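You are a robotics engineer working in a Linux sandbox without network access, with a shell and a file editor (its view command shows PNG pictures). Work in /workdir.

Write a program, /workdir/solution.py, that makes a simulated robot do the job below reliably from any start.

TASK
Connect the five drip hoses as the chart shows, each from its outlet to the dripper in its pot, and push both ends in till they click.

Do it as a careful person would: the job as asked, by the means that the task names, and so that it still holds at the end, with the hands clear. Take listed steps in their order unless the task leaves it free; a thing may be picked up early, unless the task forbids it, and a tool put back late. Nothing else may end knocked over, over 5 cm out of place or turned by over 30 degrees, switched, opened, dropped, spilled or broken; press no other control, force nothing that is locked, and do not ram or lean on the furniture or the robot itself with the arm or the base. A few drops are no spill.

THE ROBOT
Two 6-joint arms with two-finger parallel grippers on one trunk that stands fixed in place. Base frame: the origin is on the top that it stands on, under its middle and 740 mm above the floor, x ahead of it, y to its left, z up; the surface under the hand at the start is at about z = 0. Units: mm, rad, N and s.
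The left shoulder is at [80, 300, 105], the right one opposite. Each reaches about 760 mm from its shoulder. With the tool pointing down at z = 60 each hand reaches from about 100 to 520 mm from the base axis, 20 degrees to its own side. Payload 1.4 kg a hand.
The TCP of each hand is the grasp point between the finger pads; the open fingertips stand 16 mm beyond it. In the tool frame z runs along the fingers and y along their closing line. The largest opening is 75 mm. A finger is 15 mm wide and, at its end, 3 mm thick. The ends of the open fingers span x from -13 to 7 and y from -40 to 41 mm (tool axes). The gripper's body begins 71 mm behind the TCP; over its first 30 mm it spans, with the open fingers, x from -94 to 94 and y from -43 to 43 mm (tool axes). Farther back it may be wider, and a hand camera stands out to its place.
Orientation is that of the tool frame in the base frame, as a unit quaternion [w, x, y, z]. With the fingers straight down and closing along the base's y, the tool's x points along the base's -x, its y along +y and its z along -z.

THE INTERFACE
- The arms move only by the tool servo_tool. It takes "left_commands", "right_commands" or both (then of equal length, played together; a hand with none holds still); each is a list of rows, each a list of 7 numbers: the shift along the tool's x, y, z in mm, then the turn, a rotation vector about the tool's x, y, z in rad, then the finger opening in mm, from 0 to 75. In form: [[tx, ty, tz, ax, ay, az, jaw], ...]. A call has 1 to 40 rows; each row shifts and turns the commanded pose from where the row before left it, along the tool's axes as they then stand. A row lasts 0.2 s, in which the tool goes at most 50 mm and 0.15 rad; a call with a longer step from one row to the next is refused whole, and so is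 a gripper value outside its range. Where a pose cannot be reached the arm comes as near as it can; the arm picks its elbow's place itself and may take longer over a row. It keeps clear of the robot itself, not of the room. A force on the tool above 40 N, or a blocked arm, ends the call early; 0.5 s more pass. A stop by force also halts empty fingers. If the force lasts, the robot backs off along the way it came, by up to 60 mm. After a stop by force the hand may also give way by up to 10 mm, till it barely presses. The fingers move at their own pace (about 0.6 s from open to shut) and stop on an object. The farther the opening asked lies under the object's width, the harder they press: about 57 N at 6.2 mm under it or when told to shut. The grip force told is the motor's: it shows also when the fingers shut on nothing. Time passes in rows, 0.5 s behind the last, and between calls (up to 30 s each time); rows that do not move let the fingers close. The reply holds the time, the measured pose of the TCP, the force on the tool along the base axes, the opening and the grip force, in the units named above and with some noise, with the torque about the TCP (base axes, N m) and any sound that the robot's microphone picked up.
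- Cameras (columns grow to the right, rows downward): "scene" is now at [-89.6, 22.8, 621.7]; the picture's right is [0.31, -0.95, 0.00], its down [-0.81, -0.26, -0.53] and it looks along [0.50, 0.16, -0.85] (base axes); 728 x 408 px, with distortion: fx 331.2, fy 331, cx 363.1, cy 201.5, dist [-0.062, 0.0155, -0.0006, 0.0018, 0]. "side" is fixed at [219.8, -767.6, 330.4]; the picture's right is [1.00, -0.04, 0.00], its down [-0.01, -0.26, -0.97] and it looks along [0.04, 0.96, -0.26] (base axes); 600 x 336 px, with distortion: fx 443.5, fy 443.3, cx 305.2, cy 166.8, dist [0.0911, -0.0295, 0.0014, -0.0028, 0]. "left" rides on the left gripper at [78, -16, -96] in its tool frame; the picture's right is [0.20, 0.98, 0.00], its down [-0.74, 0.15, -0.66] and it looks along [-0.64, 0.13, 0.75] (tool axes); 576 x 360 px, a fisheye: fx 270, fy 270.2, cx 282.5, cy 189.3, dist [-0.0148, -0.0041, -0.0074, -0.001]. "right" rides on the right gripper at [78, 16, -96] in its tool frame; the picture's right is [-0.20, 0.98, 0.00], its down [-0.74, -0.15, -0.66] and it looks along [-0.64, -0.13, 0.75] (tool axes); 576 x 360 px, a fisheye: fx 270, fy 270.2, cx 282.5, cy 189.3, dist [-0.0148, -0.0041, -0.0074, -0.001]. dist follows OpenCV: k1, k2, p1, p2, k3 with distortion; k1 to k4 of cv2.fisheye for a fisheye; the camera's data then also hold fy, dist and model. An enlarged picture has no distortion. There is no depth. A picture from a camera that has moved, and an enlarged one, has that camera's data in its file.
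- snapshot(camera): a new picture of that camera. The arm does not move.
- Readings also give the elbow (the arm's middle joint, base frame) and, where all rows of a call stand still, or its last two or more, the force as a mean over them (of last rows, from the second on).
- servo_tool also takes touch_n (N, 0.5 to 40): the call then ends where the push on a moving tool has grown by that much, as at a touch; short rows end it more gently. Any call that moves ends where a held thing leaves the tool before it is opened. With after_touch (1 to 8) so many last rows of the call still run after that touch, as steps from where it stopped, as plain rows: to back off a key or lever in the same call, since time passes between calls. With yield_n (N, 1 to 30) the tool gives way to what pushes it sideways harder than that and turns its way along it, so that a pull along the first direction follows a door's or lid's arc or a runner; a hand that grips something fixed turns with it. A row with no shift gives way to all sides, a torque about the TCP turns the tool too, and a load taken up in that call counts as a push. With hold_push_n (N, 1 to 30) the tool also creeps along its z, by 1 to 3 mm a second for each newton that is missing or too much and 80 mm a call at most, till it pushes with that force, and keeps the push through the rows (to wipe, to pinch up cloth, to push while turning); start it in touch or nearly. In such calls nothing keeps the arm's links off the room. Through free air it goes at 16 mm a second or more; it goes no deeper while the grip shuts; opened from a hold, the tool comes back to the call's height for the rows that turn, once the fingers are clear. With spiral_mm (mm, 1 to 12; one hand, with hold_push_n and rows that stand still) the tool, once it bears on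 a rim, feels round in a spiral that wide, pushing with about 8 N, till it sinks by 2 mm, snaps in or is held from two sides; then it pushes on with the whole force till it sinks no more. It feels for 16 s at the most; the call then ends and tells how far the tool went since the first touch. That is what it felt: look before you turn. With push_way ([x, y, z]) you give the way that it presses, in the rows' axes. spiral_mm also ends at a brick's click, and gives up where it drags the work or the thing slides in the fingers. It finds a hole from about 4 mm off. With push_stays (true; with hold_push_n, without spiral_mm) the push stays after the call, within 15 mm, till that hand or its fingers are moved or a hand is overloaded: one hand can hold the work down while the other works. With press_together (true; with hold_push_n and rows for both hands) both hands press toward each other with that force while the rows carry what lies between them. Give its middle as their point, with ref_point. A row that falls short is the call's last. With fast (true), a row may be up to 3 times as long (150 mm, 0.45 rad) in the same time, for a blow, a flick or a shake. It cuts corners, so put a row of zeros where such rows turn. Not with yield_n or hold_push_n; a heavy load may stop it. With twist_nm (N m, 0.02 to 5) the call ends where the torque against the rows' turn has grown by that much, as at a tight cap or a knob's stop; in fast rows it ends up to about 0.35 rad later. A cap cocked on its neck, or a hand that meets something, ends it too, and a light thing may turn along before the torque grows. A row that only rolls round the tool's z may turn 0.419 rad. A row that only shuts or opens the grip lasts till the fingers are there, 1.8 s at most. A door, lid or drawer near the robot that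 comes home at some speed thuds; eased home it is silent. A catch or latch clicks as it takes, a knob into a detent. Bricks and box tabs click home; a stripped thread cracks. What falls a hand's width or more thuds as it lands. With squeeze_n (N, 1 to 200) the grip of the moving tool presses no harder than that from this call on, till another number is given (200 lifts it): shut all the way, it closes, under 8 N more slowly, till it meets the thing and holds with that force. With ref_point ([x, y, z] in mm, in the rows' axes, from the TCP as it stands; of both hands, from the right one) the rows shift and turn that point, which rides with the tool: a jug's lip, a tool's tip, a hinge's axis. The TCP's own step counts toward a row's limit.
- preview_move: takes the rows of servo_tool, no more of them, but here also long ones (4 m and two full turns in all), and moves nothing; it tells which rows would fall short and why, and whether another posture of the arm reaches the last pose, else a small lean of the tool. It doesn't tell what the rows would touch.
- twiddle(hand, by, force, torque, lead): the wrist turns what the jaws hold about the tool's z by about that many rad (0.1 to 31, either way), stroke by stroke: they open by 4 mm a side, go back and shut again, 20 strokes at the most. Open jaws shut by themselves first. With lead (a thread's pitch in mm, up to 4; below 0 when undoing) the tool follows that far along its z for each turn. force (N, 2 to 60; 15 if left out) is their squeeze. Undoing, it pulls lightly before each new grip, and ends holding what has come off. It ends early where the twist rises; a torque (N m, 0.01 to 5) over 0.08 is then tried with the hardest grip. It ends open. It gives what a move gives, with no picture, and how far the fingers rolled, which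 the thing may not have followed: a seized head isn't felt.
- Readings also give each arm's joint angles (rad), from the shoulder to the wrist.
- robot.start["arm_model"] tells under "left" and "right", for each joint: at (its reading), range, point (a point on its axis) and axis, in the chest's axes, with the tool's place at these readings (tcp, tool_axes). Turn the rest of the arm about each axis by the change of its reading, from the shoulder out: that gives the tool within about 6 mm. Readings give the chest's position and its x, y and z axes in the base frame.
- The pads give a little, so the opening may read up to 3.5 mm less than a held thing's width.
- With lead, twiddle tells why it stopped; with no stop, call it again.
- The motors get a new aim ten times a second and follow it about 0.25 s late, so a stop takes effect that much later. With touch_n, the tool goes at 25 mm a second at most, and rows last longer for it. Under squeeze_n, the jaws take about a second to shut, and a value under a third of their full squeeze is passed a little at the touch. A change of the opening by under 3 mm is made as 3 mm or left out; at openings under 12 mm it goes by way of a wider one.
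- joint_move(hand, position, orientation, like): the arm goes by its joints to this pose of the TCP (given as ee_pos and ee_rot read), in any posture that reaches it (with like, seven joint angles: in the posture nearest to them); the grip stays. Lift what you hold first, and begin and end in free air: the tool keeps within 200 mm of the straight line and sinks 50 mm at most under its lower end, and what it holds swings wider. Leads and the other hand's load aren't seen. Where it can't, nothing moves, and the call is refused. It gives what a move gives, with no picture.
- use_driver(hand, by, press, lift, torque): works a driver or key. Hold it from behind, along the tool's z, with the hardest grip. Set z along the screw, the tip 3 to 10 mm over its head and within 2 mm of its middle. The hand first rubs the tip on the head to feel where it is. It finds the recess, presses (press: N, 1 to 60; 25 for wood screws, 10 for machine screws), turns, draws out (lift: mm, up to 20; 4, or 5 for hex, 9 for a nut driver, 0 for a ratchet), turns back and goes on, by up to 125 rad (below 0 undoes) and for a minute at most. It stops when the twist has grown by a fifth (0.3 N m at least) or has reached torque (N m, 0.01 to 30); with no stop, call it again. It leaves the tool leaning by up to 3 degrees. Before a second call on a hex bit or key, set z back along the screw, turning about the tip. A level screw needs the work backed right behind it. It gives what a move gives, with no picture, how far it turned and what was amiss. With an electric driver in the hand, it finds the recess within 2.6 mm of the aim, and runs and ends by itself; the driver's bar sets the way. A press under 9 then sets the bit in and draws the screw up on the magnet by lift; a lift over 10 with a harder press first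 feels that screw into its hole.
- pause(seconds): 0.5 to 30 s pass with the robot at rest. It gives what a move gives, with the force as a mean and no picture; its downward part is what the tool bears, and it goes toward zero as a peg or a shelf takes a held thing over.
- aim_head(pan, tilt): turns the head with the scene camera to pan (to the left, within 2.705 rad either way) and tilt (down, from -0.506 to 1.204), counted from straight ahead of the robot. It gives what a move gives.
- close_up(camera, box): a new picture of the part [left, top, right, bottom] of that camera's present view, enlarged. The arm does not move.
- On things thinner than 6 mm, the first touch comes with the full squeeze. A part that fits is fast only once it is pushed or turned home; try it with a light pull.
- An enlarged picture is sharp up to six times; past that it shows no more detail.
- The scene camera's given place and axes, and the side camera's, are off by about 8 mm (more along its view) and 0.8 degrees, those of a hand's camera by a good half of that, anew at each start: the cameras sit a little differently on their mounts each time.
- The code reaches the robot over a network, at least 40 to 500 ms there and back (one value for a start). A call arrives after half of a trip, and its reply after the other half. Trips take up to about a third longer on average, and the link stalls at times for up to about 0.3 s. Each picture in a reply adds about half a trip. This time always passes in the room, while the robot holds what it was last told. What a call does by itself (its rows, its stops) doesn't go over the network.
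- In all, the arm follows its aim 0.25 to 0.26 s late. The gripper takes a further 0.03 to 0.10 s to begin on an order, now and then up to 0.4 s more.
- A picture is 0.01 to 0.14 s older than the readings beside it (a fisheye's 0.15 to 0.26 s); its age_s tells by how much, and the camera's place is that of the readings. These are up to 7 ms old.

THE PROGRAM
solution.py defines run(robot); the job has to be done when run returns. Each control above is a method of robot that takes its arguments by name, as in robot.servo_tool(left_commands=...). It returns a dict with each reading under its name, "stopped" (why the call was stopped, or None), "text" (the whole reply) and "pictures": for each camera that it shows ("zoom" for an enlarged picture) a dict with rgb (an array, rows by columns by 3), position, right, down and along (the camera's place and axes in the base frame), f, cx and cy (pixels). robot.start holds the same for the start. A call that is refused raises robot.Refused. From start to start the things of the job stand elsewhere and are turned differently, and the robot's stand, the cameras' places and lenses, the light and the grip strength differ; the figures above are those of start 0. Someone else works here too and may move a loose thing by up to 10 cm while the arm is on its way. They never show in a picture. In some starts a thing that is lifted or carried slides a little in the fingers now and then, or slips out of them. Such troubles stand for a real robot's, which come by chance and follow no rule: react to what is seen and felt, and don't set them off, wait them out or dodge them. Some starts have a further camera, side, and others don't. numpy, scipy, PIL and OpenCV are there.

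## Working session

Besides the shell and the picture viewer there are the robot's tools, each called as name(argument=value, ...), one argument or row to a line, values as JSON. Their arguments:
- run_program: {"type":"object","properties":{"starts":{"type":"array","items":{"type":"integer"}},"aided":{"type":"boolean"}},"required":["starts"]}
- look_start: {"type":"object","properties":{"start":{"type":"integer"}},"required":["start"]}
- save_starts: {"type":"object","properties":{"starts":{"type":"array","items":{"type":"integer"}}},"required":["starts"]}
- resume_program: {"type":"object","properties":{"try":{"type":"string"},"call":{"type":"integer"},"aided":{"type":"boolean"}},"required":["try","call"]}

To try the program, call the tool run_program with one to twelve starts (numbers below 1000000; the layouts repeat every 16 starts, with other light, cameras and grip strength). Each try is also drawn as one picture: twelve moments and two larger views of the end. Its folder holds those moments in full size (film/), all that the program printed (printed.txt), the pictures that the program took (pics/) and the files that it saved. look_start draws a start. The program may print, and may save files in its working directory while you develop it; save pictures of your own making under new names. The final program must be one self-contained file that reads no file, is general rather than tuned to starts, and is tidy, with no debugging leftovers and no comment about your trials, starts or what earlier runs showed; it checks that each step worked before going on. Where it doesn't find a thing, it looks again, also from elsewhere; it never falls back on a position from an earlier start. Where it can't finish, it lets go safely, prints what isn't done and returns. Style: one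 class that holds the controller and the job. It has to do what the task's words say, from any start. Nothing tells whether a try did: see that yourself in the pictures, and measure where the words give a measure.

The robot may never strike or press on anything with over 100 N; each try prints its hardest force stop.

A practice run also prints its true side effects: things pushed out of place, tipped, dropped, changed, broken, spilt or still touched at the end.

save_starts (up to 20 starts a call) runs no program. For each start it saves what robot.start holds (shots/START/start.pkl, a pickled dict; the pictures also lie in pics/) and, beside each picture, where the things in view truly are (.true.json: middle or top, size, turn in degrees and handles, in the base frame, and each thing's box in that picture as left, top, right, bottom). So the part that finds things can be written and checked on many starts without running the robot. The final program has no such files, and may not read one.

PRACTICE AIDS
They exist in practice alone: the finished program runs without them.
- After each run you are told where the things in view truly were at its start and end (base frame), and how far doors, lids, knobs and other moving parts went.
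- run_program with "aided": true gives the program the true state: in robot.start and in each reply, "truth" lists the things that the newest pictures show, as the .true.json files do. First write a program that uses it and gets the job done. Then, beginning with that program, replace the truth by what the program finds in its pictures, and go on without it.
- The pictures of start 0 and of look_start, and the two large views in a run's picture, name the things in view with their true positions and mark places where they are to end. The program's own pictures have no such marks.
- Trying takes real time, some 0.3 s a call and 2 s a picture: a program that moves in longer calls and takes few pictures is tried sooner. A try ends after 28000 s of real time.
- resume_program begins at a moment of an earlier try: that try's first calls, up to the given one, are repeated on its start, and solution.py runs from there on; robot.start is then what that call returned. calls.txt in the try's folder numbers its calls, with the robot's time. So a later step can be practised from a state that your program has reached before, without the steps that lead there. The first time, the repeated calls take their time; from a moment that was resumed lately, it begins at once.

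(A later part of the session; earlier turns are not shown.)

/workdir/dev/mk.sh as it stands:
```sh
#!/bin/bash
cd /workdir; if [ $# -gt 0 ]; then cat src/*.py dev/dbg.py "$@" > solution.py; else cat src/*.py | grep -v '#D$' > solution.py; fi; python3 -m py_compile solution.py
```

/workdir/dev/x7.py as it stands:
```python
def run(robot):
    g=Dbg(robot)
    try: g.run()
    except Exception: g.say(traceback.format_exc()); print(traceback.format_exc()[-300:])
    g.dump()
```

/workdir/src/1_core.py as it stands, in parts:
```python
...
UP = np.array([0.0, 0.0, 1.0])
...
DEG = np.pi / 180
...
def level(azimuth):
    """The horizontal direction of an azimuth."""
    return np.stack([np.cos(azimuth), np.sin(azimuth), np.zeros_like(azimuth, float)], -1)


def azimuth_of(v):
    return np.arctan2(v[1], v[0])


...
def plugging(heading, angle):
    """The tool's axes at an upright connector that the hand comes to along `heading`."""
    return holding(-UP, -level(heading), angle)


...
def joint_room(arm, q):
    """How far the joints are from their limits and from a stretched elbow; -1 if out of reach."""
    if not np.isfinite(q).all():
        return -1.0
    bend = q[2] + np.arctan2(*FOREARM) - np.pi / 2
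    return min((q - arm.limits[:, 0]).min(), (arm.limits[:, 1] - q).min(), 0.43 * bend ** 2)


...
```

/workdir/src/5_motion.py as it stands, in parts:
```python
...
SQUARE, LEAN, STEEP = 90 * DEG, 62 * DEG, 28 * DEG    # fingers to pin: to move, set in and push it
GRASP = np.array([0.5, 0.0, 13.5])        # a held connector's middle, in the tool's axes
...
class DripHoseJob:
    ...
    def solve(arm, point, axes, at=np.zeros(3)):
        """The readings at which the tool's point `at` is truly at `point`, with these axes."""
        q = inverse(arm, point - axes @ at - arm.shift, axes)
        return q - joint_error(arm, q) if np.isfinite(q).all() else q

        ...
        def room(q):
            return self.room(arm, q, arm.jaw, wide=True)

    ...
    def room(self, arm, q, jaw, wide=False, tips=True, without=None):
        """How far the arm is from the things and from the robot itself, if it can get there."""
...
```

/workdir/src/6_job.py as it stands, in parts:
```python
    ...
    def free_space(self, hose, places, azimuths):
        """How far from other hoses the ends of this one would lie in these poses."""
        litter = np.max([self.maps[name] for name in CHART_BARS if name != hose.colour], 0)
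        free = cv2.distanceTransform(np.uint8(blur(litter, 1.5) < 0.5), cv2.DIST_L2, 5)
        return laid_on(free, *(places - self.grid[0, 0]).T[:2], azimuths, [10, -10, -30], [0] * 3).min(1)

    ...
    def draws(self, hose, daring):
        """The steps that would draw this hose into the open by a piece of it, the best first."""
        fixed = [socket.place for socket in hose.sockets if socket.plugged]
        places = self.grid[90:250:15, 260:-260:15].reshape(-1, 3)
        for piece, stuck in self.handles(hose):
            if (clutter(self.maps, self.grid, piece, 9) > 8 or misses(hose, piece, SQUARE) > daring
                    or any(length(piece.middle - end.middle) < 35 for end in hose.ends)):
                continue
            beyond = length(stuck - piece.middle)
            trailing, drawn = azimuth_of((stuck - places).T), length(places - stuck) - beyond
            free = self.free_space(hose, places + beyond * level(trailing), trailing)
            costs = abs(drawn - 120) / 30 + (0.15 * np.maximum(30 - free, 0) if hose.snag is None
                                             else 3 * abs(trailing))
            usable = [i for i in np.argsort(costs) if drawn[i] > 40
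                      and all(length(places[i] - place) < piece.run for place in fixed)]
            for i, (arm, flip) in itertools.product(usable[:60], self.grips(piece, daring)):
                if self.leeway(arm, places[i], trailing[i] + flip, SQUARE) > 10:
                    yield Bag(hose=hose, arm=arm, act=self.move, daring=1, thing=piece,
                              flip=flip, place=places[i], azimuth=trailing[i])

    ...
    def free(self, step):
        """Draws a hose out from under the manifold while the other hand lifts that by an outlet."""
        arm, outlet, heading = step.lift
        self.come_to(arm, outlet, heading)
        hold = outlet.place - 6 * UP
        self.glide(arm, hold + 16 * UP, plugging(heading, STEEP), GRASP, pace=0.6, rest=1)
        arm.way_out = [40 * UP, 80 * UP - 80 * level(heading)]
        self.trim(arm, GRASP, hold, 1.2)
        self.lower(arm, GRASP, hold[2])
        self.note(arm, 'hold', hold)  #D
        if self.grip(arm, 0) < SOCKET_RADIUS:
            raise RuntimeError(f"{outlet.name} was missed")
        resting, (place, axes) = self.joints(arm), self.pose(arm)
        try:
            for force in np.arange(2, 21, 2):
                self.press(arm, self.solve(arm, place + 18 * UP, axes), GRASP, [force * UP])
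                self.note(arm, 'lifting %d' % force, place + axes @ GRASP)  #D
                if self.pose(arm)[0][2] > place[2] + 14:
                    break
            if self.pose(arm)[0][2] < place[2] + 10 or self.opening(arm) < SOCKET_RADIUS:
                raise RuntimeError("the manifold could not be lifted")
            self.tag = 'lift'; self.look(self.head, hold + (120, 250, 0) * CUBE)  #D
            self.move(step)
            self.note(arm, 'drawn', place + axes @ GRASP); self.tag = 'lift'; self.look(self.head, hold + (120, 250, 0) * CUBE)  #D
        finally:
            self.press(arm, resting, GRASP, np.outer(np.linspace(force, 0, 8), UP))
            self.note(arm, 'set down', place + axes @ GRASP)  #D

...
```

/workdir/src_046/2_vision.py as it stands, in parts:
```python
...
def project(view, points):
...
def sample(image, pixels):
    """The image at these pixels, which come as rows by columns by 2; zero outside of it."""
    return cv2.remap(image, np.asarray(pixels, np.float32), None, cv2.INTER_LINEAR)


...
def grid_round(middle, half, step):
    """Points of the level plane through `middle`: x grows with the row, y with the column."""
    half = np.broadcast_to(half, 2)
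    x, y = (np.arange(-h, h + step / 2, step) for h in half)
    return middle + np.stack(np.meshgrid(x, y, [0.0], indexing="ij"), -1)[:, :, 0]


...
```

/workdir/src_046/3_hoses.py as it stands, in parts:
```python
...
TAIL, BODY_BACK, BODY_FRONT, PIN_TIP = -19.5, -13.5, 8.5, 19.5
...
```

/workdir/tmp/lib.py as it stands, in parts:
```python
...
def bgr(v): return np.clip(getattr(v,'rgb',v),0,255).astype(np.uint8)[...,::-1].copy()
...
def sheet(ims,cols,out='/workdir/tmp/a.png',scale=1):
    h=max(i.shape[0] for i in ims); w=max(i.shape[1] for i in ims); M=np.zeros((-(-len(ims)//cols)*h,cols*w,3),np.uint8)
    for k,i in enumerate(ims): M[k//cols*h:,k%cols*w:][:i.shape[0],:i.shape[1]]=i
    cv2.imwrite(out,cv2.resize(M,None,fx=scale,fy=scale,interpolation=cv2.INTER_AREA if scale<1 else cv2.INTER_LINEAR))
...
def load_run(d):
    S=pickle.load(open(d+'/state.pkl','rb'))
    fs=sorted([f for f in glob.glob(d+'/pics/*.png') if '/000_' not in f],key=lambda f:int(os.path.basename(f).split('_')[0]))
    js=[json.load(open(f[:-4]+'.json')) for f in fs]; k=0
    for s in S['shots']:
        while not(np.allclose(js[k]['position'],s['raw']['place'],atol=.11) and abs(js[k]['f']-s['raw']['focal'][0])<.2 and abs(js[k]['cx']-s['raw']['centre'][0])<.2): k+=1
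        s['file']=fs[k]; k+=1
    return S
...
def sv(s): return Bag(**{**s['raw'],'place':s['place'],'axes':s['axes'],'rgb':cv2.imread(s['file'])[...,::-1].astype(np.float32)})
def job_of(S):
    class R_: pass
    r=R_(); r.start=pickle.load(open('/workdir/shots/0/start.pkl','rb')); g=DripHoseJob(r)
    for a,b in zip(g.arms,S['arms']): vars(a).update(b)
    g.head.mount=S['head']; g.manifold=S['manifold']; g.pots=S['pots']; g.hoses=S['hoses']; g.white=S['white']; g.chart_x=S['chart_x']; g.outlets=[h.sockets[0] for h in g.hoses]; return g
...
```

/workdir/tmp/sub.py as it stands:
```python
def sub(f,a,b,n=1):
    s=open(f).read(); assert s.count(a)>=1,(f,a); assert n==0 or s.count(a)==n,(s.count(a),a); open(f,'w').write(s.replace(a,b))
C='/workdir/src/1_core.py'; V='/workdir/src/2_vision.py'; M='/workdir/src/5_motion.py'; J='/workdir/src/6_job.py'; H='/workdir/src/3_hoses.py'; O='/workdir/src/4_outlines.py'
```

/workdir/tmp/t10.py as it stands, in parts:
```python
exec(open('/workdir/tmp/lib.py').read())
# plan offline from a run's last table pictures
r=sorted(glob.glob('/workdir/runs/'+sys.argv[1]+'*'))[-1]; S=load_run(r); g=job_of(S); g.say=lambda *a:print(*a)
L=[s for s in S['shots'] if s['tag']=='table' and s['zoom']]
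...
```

View /workdir/tmp/a.png

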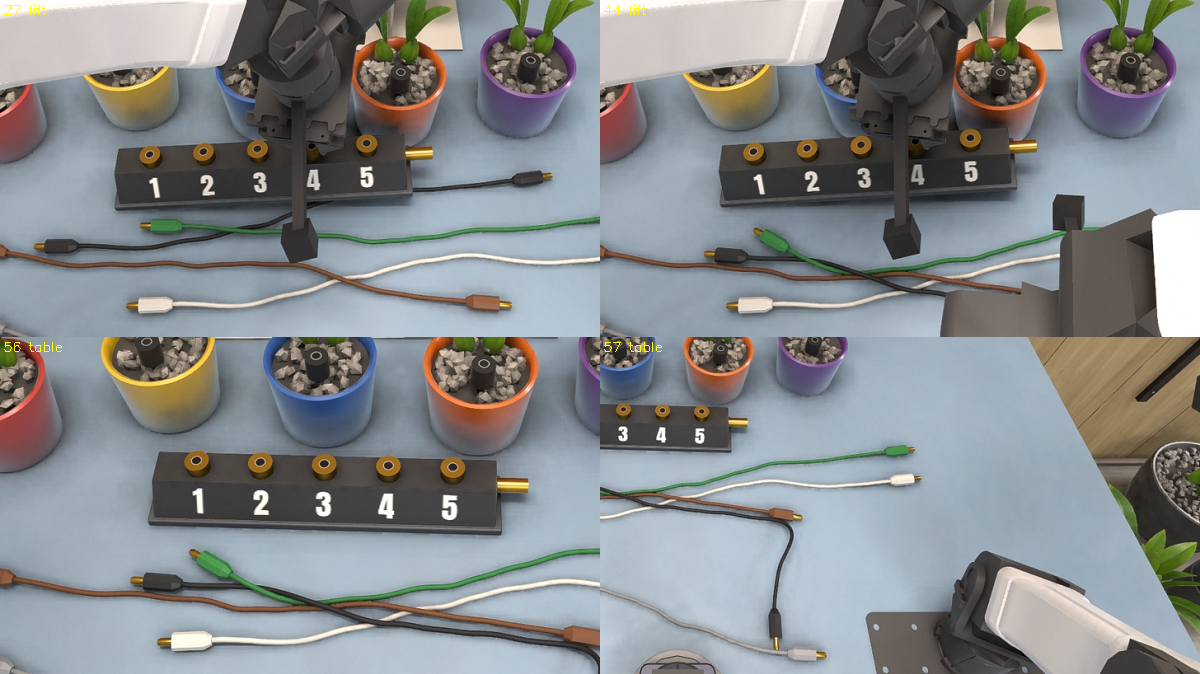

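```bash
cd /workdir && python3 - <<'P'
exec(open('tmp/sub.py').read())
sub(J,'for force in np.arange(2, 21, 2):','for force in np.arange(6, 27, 2):')
sub(J,'''            free = self.free_space(hose, places + beyond * level(trailing), trailing)
            costs = abs(drawn - 120) / 30 + (0.15 * np.maximum(30 - free, 0) if hose.snag is None
                                             else 3 * abs(trailing))
''','''            if hose.snag is None:
                free = self.free_space(hose, places + beyond * level(trailing), trailing)
                costs = abs(drawn - 120) / 30 + 0.15 * np.maximum(30 - free, 0)
            else:                                      # half along the hose, half toward the robot
                costs = abs(drawn - 90) / 30 + 3 * abs(trailing - azimuth_of(stuck - piece.middle) / 2)
''')
P
python3 tmp/t10.py 046_start194 1 | sed 's/np.float64//g' | grep -E "snag|free|name="|cut -c1-200|head -3; python3 tmp/t10.py 042_start177 1 | sed 's/np.float64//g' | grep -E "snag|free|name="|cut -c1-200|head -3; dev/mk.sh dev/x7.py
```

```text
NOTE snag black [310.66 -80.5    6.  ]
free (0,) 0.5s ('black', 'right', 'MOVE', array([ 315.62, -139.04,    6.  ]), 5.0, 3.141592653589793, array([ 205. , -185.5,    6. ]), 45)
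(namespace(name='outlet 4', height=10.0, pot=None, place=array([327.74,  31.24,  39.83]), taken=False, plugged=False, failed=[('right', (0.17453292519943295))]), (-0.17453292519943295))
NOTE snag black [ 378.77 -186.93    6.  ]
free (0,) 0.5s ('black', 'right', 'MOVE', array([ 345.31, -259.38,    6.  ]), 5.0, 3.141592653589793, array([ 220. , -230.5,    6. ]), 15)
(namespace(name='outlet 4', height=10.0, pot=None, place=array([415.67, -67.67,  40.7 ]), taken=False, plugged=False, failed=[('right', (0.17453292519943295))]), (-0.17453292519943295))
```

run_program(
  starts=[208,209,210,212,216,218],
  aided=true,
)

```text
start 208: the program ran to its end; ended at 1476 s after 820 calls; force stops 0; side effects: none; picture: runs/051_start208/film.png
truly, at the start (base frame, mm): green drip hose middle [222.0, 130.0, 3.0]; green hose connector middle [216.0, 356.0, 6.0], turned -179.0 degrees; green hose connector middle [226.0, -96.0, 6.0], turned -172.0 degrees; black drip hose middle [290.0, 157.0, 3.0]; black hose connector middle [266.0, 382.0, 6.0], turned -175.0 degrees; black hose connector middle [313.0, -69.0, 6.0], turned -175.0 degrees; white drip hose middle [122.0, 111.0, 3.0]; white hose connector middle [154.0, 335.0, 6.0], turned 171.0 degrees; white hose connector middle [90.0, -114.0, 6.0], turned 172.0 degrees; brown drip hose middle [288.0, 37.0, 3.0]; brown hose connector middle [268.0, 263.0, 6.0], turned -175.0 degrees; brown hose connector middle [308.0, -188.0, 6.0], turned -175.0 degrees; grey drip hose middle [196.0, 32.0, 3.0]; grey hose connector middle [122.0, 246.0, 6.0], turned -89.0 degrees; grey hose connector middle [262.0, -184.0, 6.0], turned -164.0 degrees; red orchid pot middle [406.0, 342.0, 74.0], turned -89.0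 degrees
truly, at the end (base frame, mm): green drip hose middle [487.0, 158.0, 144.0]; green hose connector middle [381.0, 179.0, 53.0], turned -10.0 degrees; green hose connector middle [455.0, 85.0, 107.0], turned 169.0 degrees; black drip hose middle [383.0, 193.0, 106.0]; black hose connector middle [379.0, 130.0, 53.0], turned 2.0 degrees; black hose connector middle [386.0, 342.0, 108.0], turned -145.0 degrees; white drip hose middle [438.0, -58.0, 154.0]; white hose connector middle [377.0, 79.0, 53.0], turned -10.0 degrees; white hose connector middle [395.0, -174.0, 107.0], turned -169.0 degrees; brown drip hose middle [411.0, 115.0, 87.0]; brown hose connector middle [446.0, 200.0, 108.0], turned -11.0 degrees; brown hose connector middle [375.0, 30.0, 53.0], turned -169.0 degrees; grey drip hose middle [396.0, 42.0, 106.0]; grey hose connector middle [446.0, -50.0, 107.0], turned 34.0 degrees; grey hose connector middle [372.0, -20.0, 53.0], turned -169.0 degrees; red orchid pot middle [406.0, 343.0, 74.0], turned -90.0 degrees
The black hose: it did not click into outlet 2.
The black hose: it did not click into outlet 2.
The black hose: it did not click into outlet 2.
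The black hose: it did not click into outlet 2.

start 209: the program ran to its end; ended at 785 s after 516 calls; force stops 0; side effects: none; picture: runs/051_start209/film.png
truly, at the start (base frame, mm): green drip hose middle [296.0, -71.0, 3.0]; green hose connector middle [284.0, 155.0, 6.0], turned -178.0 degrees; green hose connector middle [307.0, -297.0, 6.0], turned -178.0 degrees; black drip hose middle [379.0, -10.0, 6.0]; black hose connector middle [405.0, 208.0, 6.0], turned 175.0 degrees; black hose connector middle [369.0, -221.0, 7.0], turned -39.0 degrees; white drip hose middle [263.0, 47.0, 3.0]; white hose connector middle [232.0, 271.0, 6.0], turned -173.0 degrees; white hose connector middle [283.0, -179.0, 6.0], turned 178.0 degrees; brown drip hose middle [343.0, -79.0, 3.0]; brown hose connector middle [323.0, 146.0, 6.0], turned -178.0 degrees; brown hose connector middle [363.0, -305.0, 6.0], turned 176.0 degrees; grey drip hose middle [199.0, -7.0, 3.0]; grey hose connector middle [140.0, 211.0, 6.0], turned -165.0 degrees; grey hose connector middle [258.0, -226.0, 6.0], turned -165.0 degrees; red orchid pot middle [489.0, 232.0, 74.0], turned -72.0 degrees
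truly, at the end (base frame, mm): green drip hose middle [529.0, 49.0, 155.0]; green hose connector middle [432.0, 85.0, 53.0], turned -11.0 degrees; green hose connector middle [494.0, -27.0, 107.0], turned -169.0 degrees; black drip hose middle [511.0, 153.0, 139.0]; black hose connector middle [471.0, 226.0, 107.0], turned 35.0 degrees; black hose connector middle [430.0, 35.0, 54.0], turned -80.0 degrees; white drip hose middle [517.0, -142.0, 115.0]; white hose connector middle [429.0, -15.0, 53.0], turned -11.0 degrees; white hose connector middle [488.0, -279.0, 107.0], turned -171.0 degrees; brown drip hose middle [514.0, 28.0, 78.0]; brown hose connector middle [504.0, 99.0, 107.0], turned -10.0 degrees; brown hose connector middle [427.0, -65.0, 53.0], turned -171.0 degrees; grey drip hose middle [533.0, -153.0, 134.0]; grey hose connector middle [497.0, -150.0, 107.0], turned 9.0 degrees; grey hose connector middle [425.0, -115.0, 53.0], turned -170.0 degrees

start 210: the program ran to its end; ended at 1073 s after 783 calls; force stops 0; side effects: none; picture: runs/051_start210/film.png
truly, at the start (base frame, mm): green drip hose middle [273.0, -61.0, 3.0]; green hose connector middle [276.0, 165.0, 6.0], turned -173.0 degrees; green hose connector middle [289.0, -287.0, 6.0], turned -174.0 degrees; black drip hose middle [292.0, 36.0, 3.0]; black hose connector middle [256.0, 257.0, 6.0], turned -177.0 degrees; black hose connector middle [328.0, -186.0, 6.0], turned -172.0 degrees; white drip hose middle [229.0, -59.0, 3.0]; white hose connector middle [200.0, 164.0, 6.0], turned -174.0 degrees; white hose connector middle [248.0, -283.0, 6.0], turned -172.0 degrees; brown drip hose middle [232.0, 95.0, 4.0]; brown hose connector middle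 [252.0, 320.0, 6.0], turned 174.0 degrees; brown hose connector middle [201.0, -128.0, 6.0], turned 177.0 degrees; grey drip hose middle [120.0, 84.0, 3.0]; grey hose connector middle [183.0, 301.0, 6.0], turned 163.0 degrees; grey hose connector middle [57.0, -134.0, 6.0], turned 163.0 degrees; red orchid pot middle [388.0, 339.0, 74.0], turned -90.0 degrees
truly, at the end (base frame, mm): green drip hose middle [261.0, 47.0, 48.0]; green hose connector middle [330.0, 168.0, 53.0], turned 35.0 degrees; green hose connector middle [171.0, -126.0, 6.0], turned -27.0 degrees; black drip hose middle [321.0, 182.0, 96.0]; black hose connector middle [329.0, 118.0, 53.0], turned 79.0 degrees; black hose connector middle [368.0, 339.0, 107.0], turned 36.0 degrees; white drip hose middle [423.0, -45.0, 134.0]; white hose connector middle [327.0, 69.0, 53.0], turned -10.0 degrees; white hose connector middle [396.0, -177.0, 107.0], turned -170.0 degrees; brown drip hose middle [430.0, 123.0, 125.0]; brown hose connector middle [407.0, 209.0, 107.0], turned -8.0 degrees; brown hose connector middle [326.0, 19.0, 53.0], turned -169.0 degrees; grey drip hose middle [245.0, 22.0, 45.0]; grey hose connector middle [324.0, -31.0, 53.0], turned -9.0 degrees; grey hose connector middle [113.0, -82.0, 6.0], turned -64.0 degrees; red orchid pot middle [388.0, 339.0, 74.0], turned -90.0 degrees
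The grey hose: the left arm does not get there.
The green hose: something lies against it.
The green hose: something lies against it.
The green hose: its pin did not go into the blue pot.
^^^^^^^^^^^^^^^^^^^^^^^^^^^^^^^^^^^^^^^
  File "solution.py", line 1692, in say
    if a[0]=='==' and (s.nfail>=getattr(s,'maxfail',5) or s.nstep>20): raise KeyError('dev abort')
                                                                       ^^^^^^^^^^^^^^^^^^^^^^^^^^^
KeyError: 'dev abort'

start 212: the program ran to its end; ended at 800 s after 564 calls; force stops 0; side effects: none; picture: runs/051_start212/film.png
truly, at the start (base frame, mm): green drip hose middle [323.0, -127.0, 3.0]; green hose connector middle [289.0, 97.0, 6.0], turned -171.0 degrees; green hose connector middle [359.0, -351.0, 6.0], turned -171.0 degrees; black drip hose middle [351.0, 43.0, 3.0]; black hose connector middle [359.0, 269.0, 6.0], turned 175.0 degrees; black hose connector middle [340.0, -184.0, 6.0], turned -1.0 degrees; white drip hose middle [223.0, -110.0, 4.0]; white hose connector middle [182.0, 110.0, 6.0], turned -160.0 degrees; white hose connector middle [250.0, -334.0, 6.0], turned -168.0 degrees; brown drip hose middle [368.0, -42.0, 3.0]; brown hose connector middle [373.0, 185.0, 6.0], turned 177.0 degrees; brown hose connector middle [370.0, -268.0, 6.0], turned 180.0 degrees; grey drip hose middle [201.0, 35.0, 3.0]; grey hose connector middle [265.0, 252.0, 6.0], turned 164.0 degrees; grey hose connector middle [142.0, -183.0, 6.0], turned 163.0 degrees; red orchid pot middle [466.0, 254.0, 74.0], turned -68.0 degrees
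truly, at the end (base frame, mm): green drip hose middle [488.0, 91.0, 108.0]; green hose connector middle [497.0, -30.0, 107.0], turned 10.0 degrees; green hose connector middle [422.0, 85.0, 53.0], turned -170.0 degrees; black drip hose middle [497.0, 165.0, 113.0]; black hose connector middle [424.0, 35.0, 53.0], turned -10.0 degrees; black hose connector middle [446.0, 247.0, 107.0], turned 169.0 degrees; white drip hose middle [500.0, -145.0, 142.0]; white hose connector middle [425.0, -15.0, 53.0], turned -11.0 degrees; white hose connector middle [455.0, -274.0, 107.0], turned -170.0 degrees; brown drip hose middle [498.0, 63.0, 114.0]; brown hose connector middle [427.0, -65.0, 53.0], turned -11.0 degrees; brown hose connector middle [498.0, 92.0, 107.0], turned -146.0 degrees; grey drip hose middle [485.0, -199.0, 118.0]; grey hose connector middle [429.0, -115.0, 54.0], turned -21.0 degrees; grey hose connector middle [496.0, -150.0, 107.0], turned -170.0 degrees; red orchid pot middle [465.0, 254.0, 74.0], turned -69.0 degrees

start 216: the program ran to its end; ended at 662 s after 441 calls; force stops 0; side effects: none; picture: runs/051_start216/film.png
truly, at the start (base frame, mm): green drip hose middle [345.0, -47.0, 3.0]; green hose connector middle [291.0, 173.0, 6.0], turned -167.0 degrees; green hose connector middle [398.0, -267.0, 6.0], turned -169.0 degrees; black drip hose middle [364.0, 21.0, 3.0]; black hose connector middle [353.0, 247.0, 6.0], turned -178.0 degrees; black hose connector middle [374.0, -205.0, 6.0], turned -108.0 degrees; white drip hose middle [210.0, 103.0, 4.0]; white hose connector middle [201.0, 328.0, 6.0], turned -174.0 degrees; white hose connector middle [235.0, -120.0, 6.0], turned -166.0 degrees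; brown drip hose middle [293.0, 97.0, 3.0]; brown hose connector middle [260.0, 321.0, 6.0], turned -171.0 degrees; brown hose connector middle [326.0, -128.0, 6.0], turned -171.0 degrees; grey drip hose middle [228.0, 5.0, 3.0]; grey hose connector middle [243.0, 229.0, 6.0], turned 178.0 degrees; grey hose connector middle [208.0, -219.0, 6.0], turned 180.0 degrees; red orchid pot middle [432.0, 291.0, 74.0], turned -85.0 degrees
truly, at the end (base frame, mm): green drip hose middle [454.0, 16.0, 103.0]; green hose connector middle [497.0, 25.0, 107.0], turned -111.0 degrees; green hose connector middle [413.0, 122.0, 53.0], turned -160.0 degrees; black drip hose middle [406.0, 37.0, 88.0]; black hose connector middle [371.0, 124.0, 12.0], turned 56.0 degrees; black hose connector middle [417.0, 72.0, 53.0], turned -169.0 degrees; white drip hose middle [448.0, -86.0, 114.0]; white hose connector middle [420.0, 22.0, 53.0], turned -9.0 degrees; white hose connector middle [477.0, -238.0, 107.0], turned -171.0 degrees; brown drip hose middle [537.0, 56.0, 124.0]; brown hose connector middle [509.0, 139.0, 107.0], turned -11.0 degrees; brown hose connector middle [424.0, -28.0, 53.0], turned -169.0 degrees; grey drip hose middle [534.0, -81.0, 131.0]; grey hose connector middle [427.0, -77.0, 53.0], turned -10.0 degrees; grey hose connector middle [493.0, -121.0, 107.0], turned -170.0 degrees; red orchid pot middle [432.0, 291.0, 74.0], turned -85.0 degrees
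The white hose: something lies against it.
Not done: the black hose is not clicked into the red pot.

start 218: the program ran to its end; ended at 1228 s after 765 calls; force stops 1, the hardest at 40 N; side effects: none; picture: runs/051_start218/film.png
truly, at the start (base frame, mm): green drip hose middle [225.0, -73.0, 4.0]; green hose connector middle [233.0, 153.0, 6.0], turned 176.0 degrees; green hose connector middle [196.0, -296.0, 6.0], turned 177.0 degrees; black drip hose middle [263.0, 34.0, 3.0]; black hose connector middle [250.0, 260.0, 6.0], turned -177.0 degrees; black hose connector middle [275.0, -192.0, 6.0], turned -177.0 degrees; white drip hose middle [124.0, 115.0, 3.0]; white hose connector middle [149.0, 340.0, 6.0], turned 173.0 degrees; white hose connector middle [98.0, -110.0, 6.0], turned 173.0 degrees; brown drip hose middle [194.0, 53.0, 4.0]; brown hose connector middle [194.0, 280.0, 6.0], turned -179.0 degrees; brown hose connector middle [193.0, -173.0, 6.0], turned -168.0 degrees; grey drip hose middle [199.0, -104.0, 3.0]; grey hose connector middle [143.0, 115.0, 6.0], turned -164.0 degrees; grey hose connector middle [254.0, -324.0, 6.0], turned -165.0 degrees; red orchid pot middle [333.0, 309.0, 74.0], turned -73.0 degrees
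truly, at the end (base frame, mm): green drip hose middle [306.0, 82.0, 90.0]; green hose connector middle [352.0, -2.0, 107.0], turned -113.0 degrees; green hose connector middle [258.0, 212.0, 53.0], turned -157.0 degrees; black drip hose middle [316.0, 46.0, 67.0]; black hose connector middle [270.0, 162.0, 53.0], turned 4.0 degrees; black hose connector middle [196.0, 18.0, 6.0], turned 106.0 degrees; white drip hose middle [124.0, 115.0, 3.0]; white hose connector middle [149.0, 340.0, 6.0], turned 173.0 degrees; white hose connector middle [98.0, -110.0, 6.0], turned 173.0 degrees; brown drip hose middle [255.0, 102.0, 48.0]; brown hose connector middle [295.0, 67.0, 53.0], turned 2.0 degrees; brown hose connector middle [225.0, -2.0, 7.0], turned 0.0 degrees; grey drip hose middle [320.0, 3.0, 81.0]; grey hose connector middle [401.0, -102.0, 107.0], turned -41.0 degrees; grey hose connector middle [307.0, 18.0, 53.0], turned -158.0 degrees; red orchid pot middle [332.0, 306.0, 74.0], turned -70.0 degrees
The black hose: its pin did not go into the red pot.
Backing away: it found no way there; nothing moved.
Backing away: it found no way there; nothing moved.
^^^^^^^^^^^^^^^^^^^^^^^^^^^^^^^^^^^^^^^
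  File "solution.py", line 1692, in say
    if a[0]=='==' and (s.nfail>=getattr(s,'maxfail',5) or s.nstep>20): raise KeyError('dev abort')
                                                                       ^^^^^^^^^^^^^^^^^^^^^^^^^^^
KeyError: 'dev abort'
```

```bash
cd /workdir; tmp/sum.sh 051
```

```text
## 051_start208
[60] brown R o4 [ 305 -190] 10 | w-3.3 T 16: SNAP 28:
[104] black L o2 [265 383] -10 | w-3.7 T 16: 28: 30: 30: 32:2 32:1 32:3 32:3 32:3 32:5 32:5 32:3 32:3 32:5 37:5 37:1 37:1 37:4 [167] FAIL The black hose it did not click into outlet 2
[176] brown L yellow [264 273] -10 | [188] NOTE stray [-0. 0. 0. 0. -0. -0.] 12.8 w-3. T 16: 28: SNAP 30:
[214] black L o2 None -30 | T 16: 28: 30: 30: 32:1 32:2 32:4 32:3 32:3 32:4 32:4 32:3 32:3 32:4 37:5 37:1 37:1 37:4 [252] FAIL The black hose it did not click into outlet 2
[260] green L o1 [214 358] -10 | w-4.7 T 16: 28: 30: 30: SNAP 32:3
[305] grey R o5 [ 260 -186] 10 | w-3.2 T 16: 28: 30: SNAP 30:
[344] black R o2 None 10 | T 16: 28: 30: 30: [355] !! row 7 (right hand): the arm was blocked None 32:3 [357] !! row 11 (right hand): the arm was blocked None 32:2 [359] !! row 10 (right hand): the arm was blocked None 32:2 [361] !! row 10 (right hand): the arm was blocked None 32:1 [363] !! row 11 (right hand): the arm was blocked None 32:3 [365] !! row 11 (right hand): the arm was blocked None 32:4 [367] !! row 11 (right hand): the arm was blocked None 32:5 [369] !! row 11 (right hand): the arm was blocked None 32:3 [371] !! row 11 (right hand): the arm was blocked None 32:4 [373] !! row 10 (right hand): the arm was blocked None 32:4 [375] !! row 10 (right hand): the arm was blocked None 37:3 [377] !! row 10 (right hand): the arm was blocked None 37:1 [379] !! row 11 (right hand): the arm was blocked None 37:1 [381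] !! row 11 (right hand): the arm was blocked None 37:3 [382] FAIL The black hose it did not click into outlet 2 [386] NOTE stray [-0.1 -0.1 0.1 -0. -0.1 -0. ] 13.8
[391] black L o2 None 10 | T 16: 28: 30: 30: 32:1 32:2 32:4 32:3 32:2 32:4 32:4 32:3 32:3 32:4 37:4 37:1 37:2 37:4 [429] FAIL The black hose it did not click into outlet 2
[438] black R o2 None 30 | T 16: 28: 30: 30: [449] !! row 7 (right hand): the arm was blocked None 32:2 [451] !! row 11 (right hand): the arm was blocked None 32:3 [453] !! row 11 (right hand): the arm was blocked None 32:4 [455] !! row 11 (right hand): the arm was blocked None 32:1 [457] !! row 11 (right hand): the arm was blocked None 32:2 [459] !! row 12 (right hand): the arm was blocked None 32:4 [461] !! row 12 (right hand): the arm was blocked None 32:4 [463] !! row 12 (right hand): the arm was blocked None 32:3 [465] !! row 12 (right hand): the arm was blocked None 32:4 [467] !! row 10 (right hand): the arm was blocked None 32:4 [469] !! row 10 (right hand): the arm was blocked snap 37:3 [474] NOTE stray [ 0.2 0.1 -0.1 0. 0.2 0.1] 14.1
[479] green R MOVE [220 -92] 12 [155 9] -143 |
[503] green L blue [155 6] -10 | w-4.4 T 16: SNAP 28:
[538] black R MOVE [314 -65] 12 [155 -20] -146 |
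[563] black L red [154 -23] -10 | w-3.3 T 16: 28: 30: SNAP 30:
[627] grey L MOVE [188 180] 5 [220 39] 122 |
[651] grey L orange [177 116] -10 | w-4.8 T 16: SNAP 28:
[712] white L MOVE [143 209] 5 [280 129] 127 |
[735] white L o3 [201 232] -10 | w-3. T 16: 28: 30: 30: SNAP 32:3
[776] white R purple [100 -94] 10 | w-3.7 T 16: SNAP 28: 
end 819 1469 ring 0.24
## 051_start209
[62] NOTE snag black [ 384.9 -181.2 6. ]
[62] black R MOVE [ 378 -113] 5 [265 -80] -40 |
[110] brown R o4 [ 353 -301] 10 | w-3.6 T 16: SNAP 28:
[147] brown L yellow [315 138] -10 | w-3. T 16: SNAP 28:
[187] green L o1 [275 157] -10 | w-3.5 T 16: 28: SNAP 30:
[226] green R blue [ 300 -263] 10 | w-4.6 T 16: SNAP 28:
[260] white L o3 [225 273] -10 | w-4.6 T 16: SNAP 28:
[296] white R purple [ 273 -172] 10 | w-0.1 w-5.4 T 16: SNAP 28:
[345] grey R o5 [ 250 -224] 10 | w-4.1 T 16: 28: SNAP 30:
[387] grey R orange [177 156] 10 | w-5. T 16: SNAP 28:
[423] black R o2 [ 386 -168] 10 | w0.2 w-5.5 T 16: SNAP 28:
[472] black L red [393 200] -10 | w-4.3 T 16: SNAP 28: 
end 515 782 ring 0.28
## 051_start210
[62] NOTE snag black [309. -70.5 6. ]
[62] black R MOVE [ 313 -130] 5 [ 280 -215] 79 |
[109] brown R o4 [ 195 -128] 10 | w-4.5 T 16: SNAP 28:
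[147] brown L yellow [245 315] -10 | w-4.4 T 16: SNAP 28:
[183] white L o3 [194 162] -10 | w-2.7 T 16: 28: 30: 30: 32:1 32:4 32:5 32:5 32:3 32:4 32:4 SNAP 32:2
[241] white R purple [ 242 -280] 10 | w-4.6 T 16: SNAP 28:
[278] grey L o5 [178 299] -10 | [281] FAIL The grey hose the left arm does not get there
[288] grey L MOVE [178 299] 12 [200 249] 69 |
[311] grey L o5 [188 254] -10 | w-3.5 T 16: SNAP 28:
[350] green R MOVE [ 273 -234] 5 [ 190 -140] -59 |
[373] green L MOVE [266 121] 5 [220 9] 73 |
[396] green R MOVE [280 -27] 5 [220 84] -55 |
[418] black L o2 [171 183] -10 | w-4.6 T 16: 28: SNAP 30:
[456] green R o1 [ 209 -218] 20 | [458] FAIL The green hose something lies against it
[465] green L MOVE [201 164] 12 [185 189] 93 |
[489] green L o1 [177 191] -10 | w-3.9 T 16: 28: SNAP 30:
[528] green R blue [ 186 -173] 20 | [530] FAIL The green hose something lies against it
[537] black R MOVE [ 211 -194] 12 [125 -80] -158 |
[561] black L red [121 -83] -10 | w-0.5 w-4.5 T 16: 28: 30: 30: 32:4 32:6 32:6 32:5 32:4 32:5 32:5 SNAP 32:3
[633] green R blue [ 169 -128] 20 | w3.7 w3.5 w3.7 w3.5 w3.4 w-0.4 w-0. w-1.5 w-1.2 [743] FAIL The green hose its pin did not go into the blue pot
[758] grey R MOVE [ 99 -66] 12 [110 -80] -167 |
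[783] grey R orange [108 -82] 10 | [783] Traceback (most recent call last):
  File "solution.py", line 1710, in run
  File "solution.py", line 1637, in run
  File "solution.py", line 1608, in attempt
  File "solution.py", line 1628, in connect_all
  File "solution.py", line 1692, in say
KeyError: 'dev abort' 
end 783 1072 ring 
## 051_start212
[62] white L o3 [183 112] -10 | w-4.4 T 16: SNAP 28:
[102] white R purple [ 251 -331] 10 | w-4.7 T 16: SNAP 28:
[140] grey L o5 [267 255] -20 | w-3. T 16: SNAP 28:
[177] grey R orange [ 152 -170] 10 | w-4.9 T 16: SNAP 28:
[215] black L o2 [360 271] -10 | w-4.8 T 16: SNAP 28:
[254] green R o1 [ 359 -351] 10 | w-4.4 T 16: SNAP 28:
[290] green R blue [283 95] 10 | w-3.4 T 16: SNAP 28:
[335] black R MOVE [ 341 -185] 12 [185 -95] -151 |
[358] black L red [181 -99] -10 | w-4.6 T 16: 28: SNAP 30:
[394] brown L MOVE [373 187] 12 [320 144] 74 |
[417] brown L o4 [314 150] -10 | w-4.4 T 16: SNAP 28:
[456] brown R MOVE [ 383 -231] 5 [ 280 -110] -76 |
[479] brown R MOVE [ 285 -162] 12 [155 -80] -153 |
[502] brown L yellow [153 -84] -10 | w-0.5 w-6.4 T 16: 28: SNAP 30: 
end 563 798 ring 0.25
## 051_start216
[62] white L o3 [203 329] -10 | w-4.1 T 16: 28: 30: 30: SNAP 32:2
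[107] white R purple [ 234 -120] 10 | [109] FAIL The white hose something lies against it
[116] brown R o4 [ 327 -128] 10 | w-3.1 T 16: 28: 30: SNAP 30:
[153] brown L yellow [265 299] -10 | [176] !! row 24 (left hand): the arm was blocked None w-1.8 w-4.4 T 16: SNAP 28:
[193] grey L o5 [245 232] -10 | w-3. T 16: SNAP 28:
[228] grey R orange [ 203 -223] 10 | w-2.7 T 16: 28: 30: 30: SNAP 32:3
[267] green R o1 [ 399 -269] 20 | w-2.8 T 16: SNAP 28:
[303] green L blue [304 161] -20 | w-4.6 T 16: SNAP 28:
[341] black R o2 [ 369 -168] 10 | w-2.8 T 16: 28: SNAP 30:
[382] white R MOVE [291 -81] 12 [ 200 -155] -141 |
[406] white R purple [ 205 -149] 10 | w-4.7 T 16: SNAP 28: 
end 440 659 ring 
## 051_start218
[62] grey R o5 [ 254 -324] 10 | w-4.2 T 16: SNAP 28:
[104] grey L orange [144 107] -40 | w-4.3 T 16: SNAP 28:
[141] black L o2 [250 261] -10 | w-3.2 T 16: 28: 30: 30: 32:5 [176] !! row 5 (left hand): the force on the tool passed its limit at 40 N (the readings are from after the stop) sn 32:2
[186] brown L o4 [197 259] -10 | w-3. T 16: SNAP 28:
[228] green R o1 [ 195 -295] 10 | w-4.8 T 16: SNAP 28:
[266] green L MOVE [251 133] 12 [155 -5] -141 |
[290] green L blue [154 3] -10 | w-2.9 T 16: 28: 30: 30: SNAP 32:1
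[334] black R MOVE [ 274 -188] 12 [ 155 -110] -155 |
[358] black L red [ 153 -114] -10 | w21.7 w31.6 w28.8 w33.4 w27.5 w27.5 w31.8 w29.2 [492] FAIL The black hose its pin did not go into the red pot [496] NOTE stray [-1.5 -1.5 0.4 -0.3 -0. -1.7] 527.3 [496] FAIL Backing away it found no way there; nothing moved [499] NOTE stray [-1.2 -1.3 0.3 -0.4 0.4 -1.6] 563.2 [499] FAIL Backing away it found no way there; nothing moved [502] NOTE stray [-1.1 -0.9 0.2 -0.6 0.6 -1.5] 618.0 [510] NOTE stray [-0.6 -0.1 -0. 0.1 -0.5 -0.2] 34.8
[515] brown L MOVE [204 122] 12 [155 -35] -144 |
[538] brown L MOVE [204 85] 12 [155 -35] -144 |
[561] brown L MOVE [189 44] 12 [155 -35] -144 |
[583] brown L MOVE [204 51] 12 [155 -35] -144 |
[606] brown L MOVE [195 30] 12 [155 -35] -144 |
[628] black R MOVE [233 -78] 12 [170 -95] -157 |
[650] brown L MOVE [189 32] 12 [155 -35] -144 |
[672] black R MOVE [198 -75] 12 [155 -95] -160 |
[695] brown L MOVE [174 10] 12 [155 -35] -144 |
[717] black R MOVE [192 -70] 12 [155 -50] -164 |
[739] brown R MOVE [181 15] 12 [ 155 -110] -151 | [750] NOTE stray [ 0. -0. -0. -0.1 -0. 0. ] 20.7
[763] brown R MOVE [225 -3] 12 [155 -35] -144 | [763] Traceback (most recent call last):
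  File "solution.py", line 1710, in run
  File "solution.py", line 1637, in run
  File "solution.py", line 1608, in attempt
  File "solution.py", line 1628, in connect_all
  File "solution.py", line 1692, in say
KeyError: 'dev abort' 
end 763 1227 ring 
```

```bash
cd /workdir && cat > tmp/tops.py <<'P'
exec(open('/workdir/tmp/lib.py').read())
# usage: tops.py run cols mm_per_px n1,n2,...   top views of the table scans that end at about these calls
r=sorted(glob.glob('/workdir/runs/'+sys.argv[1]+'*'))[-1]; S=load_run(r)
L=[s for s in S['shots'] if s['tag']=='table' and s['zoom'] and s['cam']=='scene']
grid=grid_round(np.array([290,0,6.]),(230,420),float(sys.argv[3])); ims=[]
def wide(s): return s['raw']['focal'][0]<560
pairs=[(a,b) for a,b in zip(L,L[1:]) if b['n']==a['n']+1 and abs(a['raw']['focal'][0]-b['raw']['focal'][0])<40 and a['raw']['centre'][0]<b['raw']['centre'][0]-150]
for n in map(int,sys.argv[4].split(',')):
    a,b=min(pairs,key=lambda p:abs(p[1]['n']-n))
    i=[sample(sv(s).rgb,project(sv(s),grid)) for s in (a,b)]
    im=bgr(np.where((grid[...,1:2]<0),i[0],i[1])[::-1,::-1]); cv2.putText(im,str(b['n']),(3,20),0,.7,(0,255,255),2); ims.append(im)
sheet(ims,int(sys.argv[2]))
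P
python3 tmp/tops.py 051_start218 2 1.2 62,186,228,266,334,515; grep -E "digits" runs/051_start218/log.txt | cut -c1-60 | head -14;  awk -F'[][ ]' '$2>=358 && $2<=392' runs/051_start218/log.txt | cut -c1-150
```

```text
[60 99] digits [-0.1  0.1  0. ]
[101 168] digits False
[139 232] digits False
[184 307] digits False
[226 375] digits [0.  0.1 0. ]
[264 440] digits [0.2 0.8 0. ]
[287 475] digits False
[332 550] digits False
[355 586] digits False
[513 815] digits [-42.6  76.9   0. ]
[536 854] digits [ 0.1 -0.   0. ]
[559 895] digits [ 0.2 -0.1  0. ]
[581 934] digits [ 0.1 -0.   0. ]
[604 973] digits [ 0.1 -0.   0. ]
[358 586] == black left PLUG the red pot [ 153.7 -114.8    6. ] -10
[360 594] seen [-0.7 -2.2  0. ] 0.5 0.89 clutter 0.0
[366 601] down off [-0.2  0.2 -2. ] w 24.2 F [-2.2, 4.3, 3.5]
[367 603] shut off [ 0.3  0.1 -1.9] w 11.0 F [-0.7, 2.2, 2.2]
[369 605] pin 0 [-0.7  0.2 -0.4] [ 0.2 -0.  -0.5] 0.69
[372 612] pin 0 [-0.1 -0.2 -0. ] [-0.5  0.1  0.9] 0.57
[372 612] socket [-0.7 -3.3 -1.5] 0.57
[374 614] pin 0 [0.1 0.1 0.1] [ 0.6 -0.1 -1.2] 0.59
[374 614] socket [0.3 0.3 0.8] 0.57
[381 622] lowered off [-1.  -0.9 -3.7] w 11.0 F [-3.3, 1.0, 0.3]
[383 628] worked off [12.7 -2.4 21.7] w 11.0 F [-0.3, 1.6, -2.0]
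[385 629] pin 0 [-0.1 -0.1 -0. ] [-0.5  0.1  0.9] 0.64
[385 629] socket [-0.2 -3.6 -0.2] 0.39
[390 634] pin 0 [0.  0.1 0. ] [ 0.4 -0.1 -0.9] 0.58
[390 634] socket [-0.1  0.  -0.9] 0.58
[392 638] lowered off [17.3 -2.2 28.8] w 11.0 F [-0.1, 0.6, -0.5]
```

View /workdir/tmp/a.png

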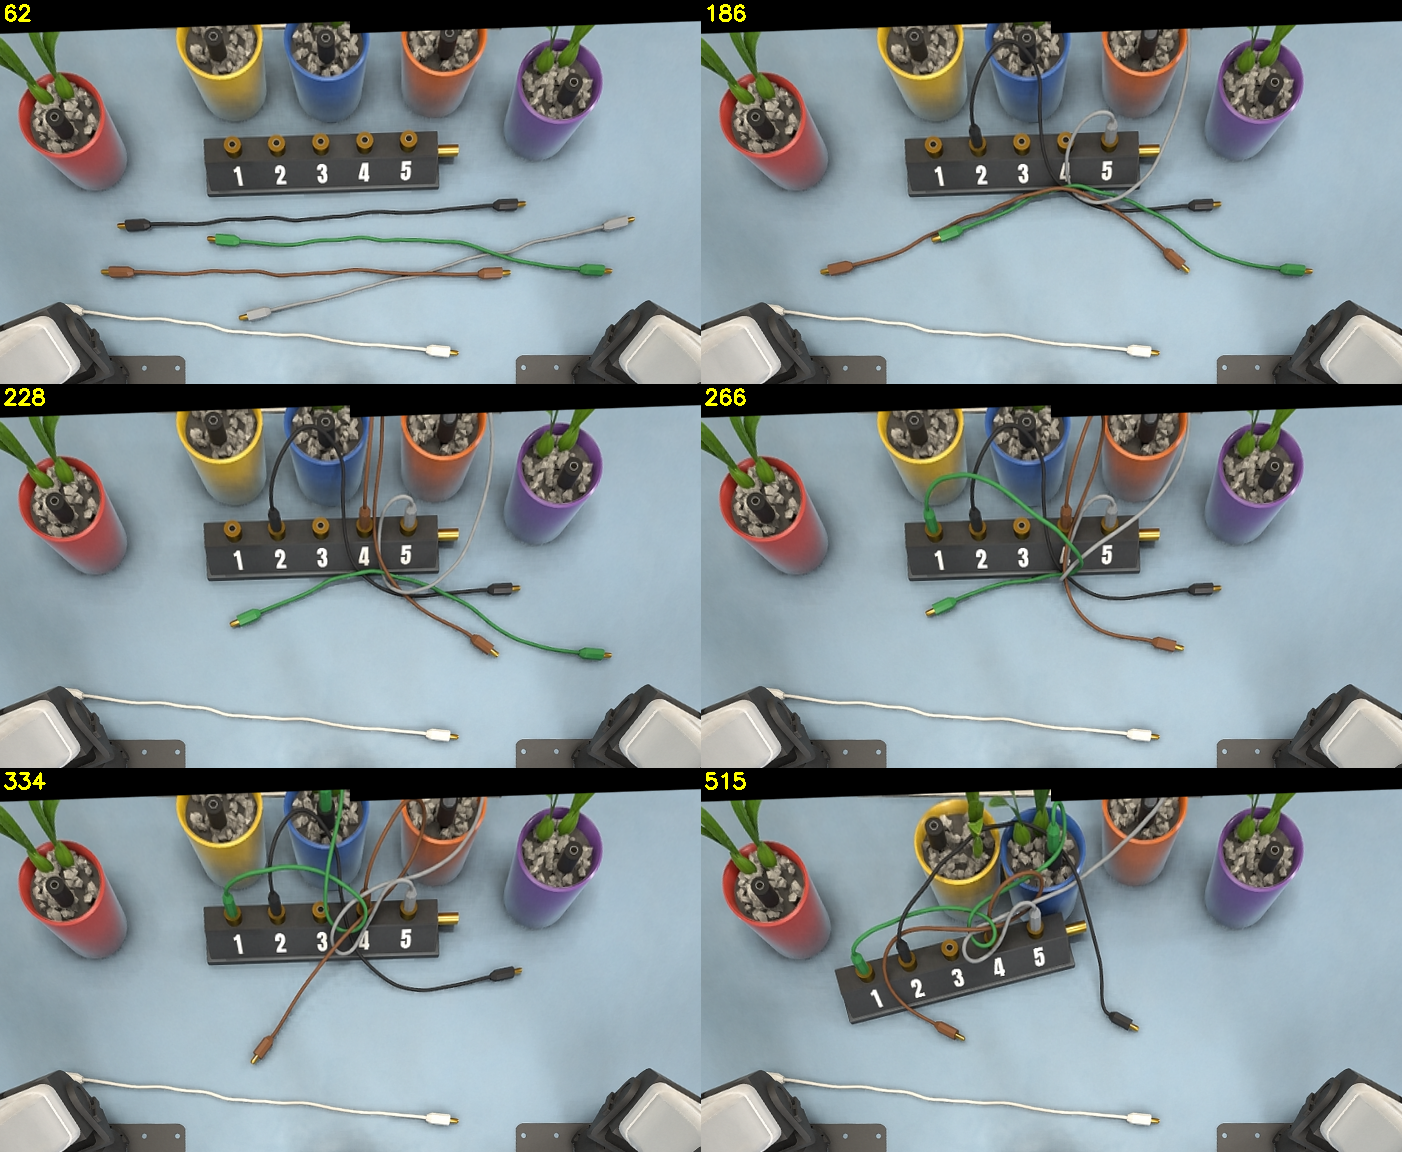

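```bash
cd /workdir && cat > tmp/t11.py <<'P'
exec(open('/workdir/tmp/lib.py').read())
S=load_run('/workdir/runs/051_start218'); g=job_of(S); a=g.arms[0]
print(a.limits.T)
for s in S['shots']:
    if s['n'] in (372,374,385,390): print(s['n'],s['q'],s['tool'][0], joint_room(a,s['q']))
k=g.pots['red'].dripper; print(k.place,g.pots['red'].middle); k.place=np.array([311,303,95.])
g.clearance=lambda *k:1e3
for h in range(-70,71,10):
    P=[g.solve(a,k.place+(PIN_TIP+gap)*UP,plugging(h*DEG,an),GRASP) for gap,an in ((45,LEAN),(-7,LEAN),(-7,STEEP))]
    print(h,[round(joint_room(a,q),2) for q in P],[round(g.room(a,q,12)) if joint_room(a,q)>0 else 0 for q in P],P[1])
P
python3 tmp/t11.py | sed 's/np.float64//g'; python3 tmp/tops.py 051_start216 2 1.2 62,341,382,440; grep -E "black \[" runs/051_start216/log.txt | tail -5;  python3 tmp/t10.py 051_start216 2>&1 | sed 's/np.float64//g' | tail -12
```

```text
[[-2.58 -1.54  0.03 -1.54  0.03 -2.06]
 [ 3.02  2.06  3.05  1.54  3.11  2.06]]
372 [-0.22 -0.95  2.52  0.49  1.26 -0.21] [303.84 305.94 159.14] 0.533083750059629
374 [-0.19 -1.01  2.66  0.39  1.28 -0.2 ] [302.15 302.81 129.21] 0.39600485758230475
385 [-0.19 -1.03  2.64  0.31  1.26 -0.19] [314.08 301.82 159.09] 0.4116402629750766
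390 [-0.2  -1.03  2.64  0.4   1.26 -0.16] [301.66 299.22 142.19] 0.4121704902306549
[314.96 297.73  92.9 ] [329.57 305.27  78.  ]
-70 [(-0.11), (-0.01), (0.34)] [0, 0, 136] [-0.58 -0.    2.08  1.44  0.57 -2.07]
-60 [(0.11), (0.3), (0.42)] [118, 112, 125] [-0.6  -0.18  2.22  1.21  0.52 -1.76]
-50 [(0.38), (0.49), (0.5)] [93, 88, 105] [-0.6  -0.37  2.36  0.94  0.52 -1.39]
-40 [(0.56), (0.55), (0.57)] [69, 63, 85] [-0.57 -0.58  2.5   0.68  0.59 -1.01]
-30 [(0.66), (0.44), (0.62)] [48, 41, 68] [-0.51 -0.77  2.61  0.49  0.74 -0.69]
-20 [(0.59), (0.37), (0.66)] [32, 23, 56] [-0.39 -0.93  2.68  0.39  0.96 -0.43]
-10 [(0.55), (0.33), (0.69)] [24, 14, 50] [-0.22 -1.03  2.72  0.36  1.26 -0.21]
0 [(0.53), (0.32), (0.7)] [25, 16, 52] [ 0.01 -1.07  2.74  0.35  1.61 -0.02]
10 [(0.55), (0.33), (0.69)] [36, 28, 62] [ 0.23 -1.03  2.72  0.36  1.96  0.18]
20 [(0.59), (0.37), (0.66)] [54, 47, 77] [ 0.4  -0.92  2.68  0.39  2.25  0.39]
30 [(0.63), (0.44), (0.62)] [76, 70, 95] [ 0.52 -0.77  2.61  0.49  2.47  0.66]
40 [(0.49), (0.49), (0.57)] [100, 94, 115] [ 0.58 -0.58  2.5   0.68  2.62  0.98]
50 [(0.38), (0.42), (0.5)] [122, 105, 132] [ 0.61 -0.37  2.36  0.94  2.68  1.36]
60 [(0.11), (0.32), (0.42)] [123, 113, 133] [ 0.61 -0.17  2.22  1.21  2.69  1.73]
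70 [(-0.11), (0.03), (0.34)] [0, 121, 136] [ 0.59 -0.    2.08  1.44  2.64  2.03]
[302 462] black [(353, 248, 94, 1.0, 0), (373, -203, -85, 0.99, 0)]
[341 518] black [(369, -168, -67, 0.96, 0), (370, 135, 136, 0.66, 2)]
[382 579] black [(362, 131, 144, 0.94, 0)]
[405 609] black [(363, 132, 148, 0.95, 0)]
[440 659] black [(372, 125, 153, 0.62, 0)]
grey []
black [372.7 125.9   6. ] [[-inf, (-9.5), -inf], [-inf, -inf, -inf]]
plug (0,) 0.1s None
move (0,) 0.1s None
draw (0,) 0.2s None
free (0,) 0.0s None
[0, 0]
plug (1,) 0.1s None
move (1,) 0.1s None
draw (1,) 0.2s None
free (1,) 0.0s None
[0, 0]
```

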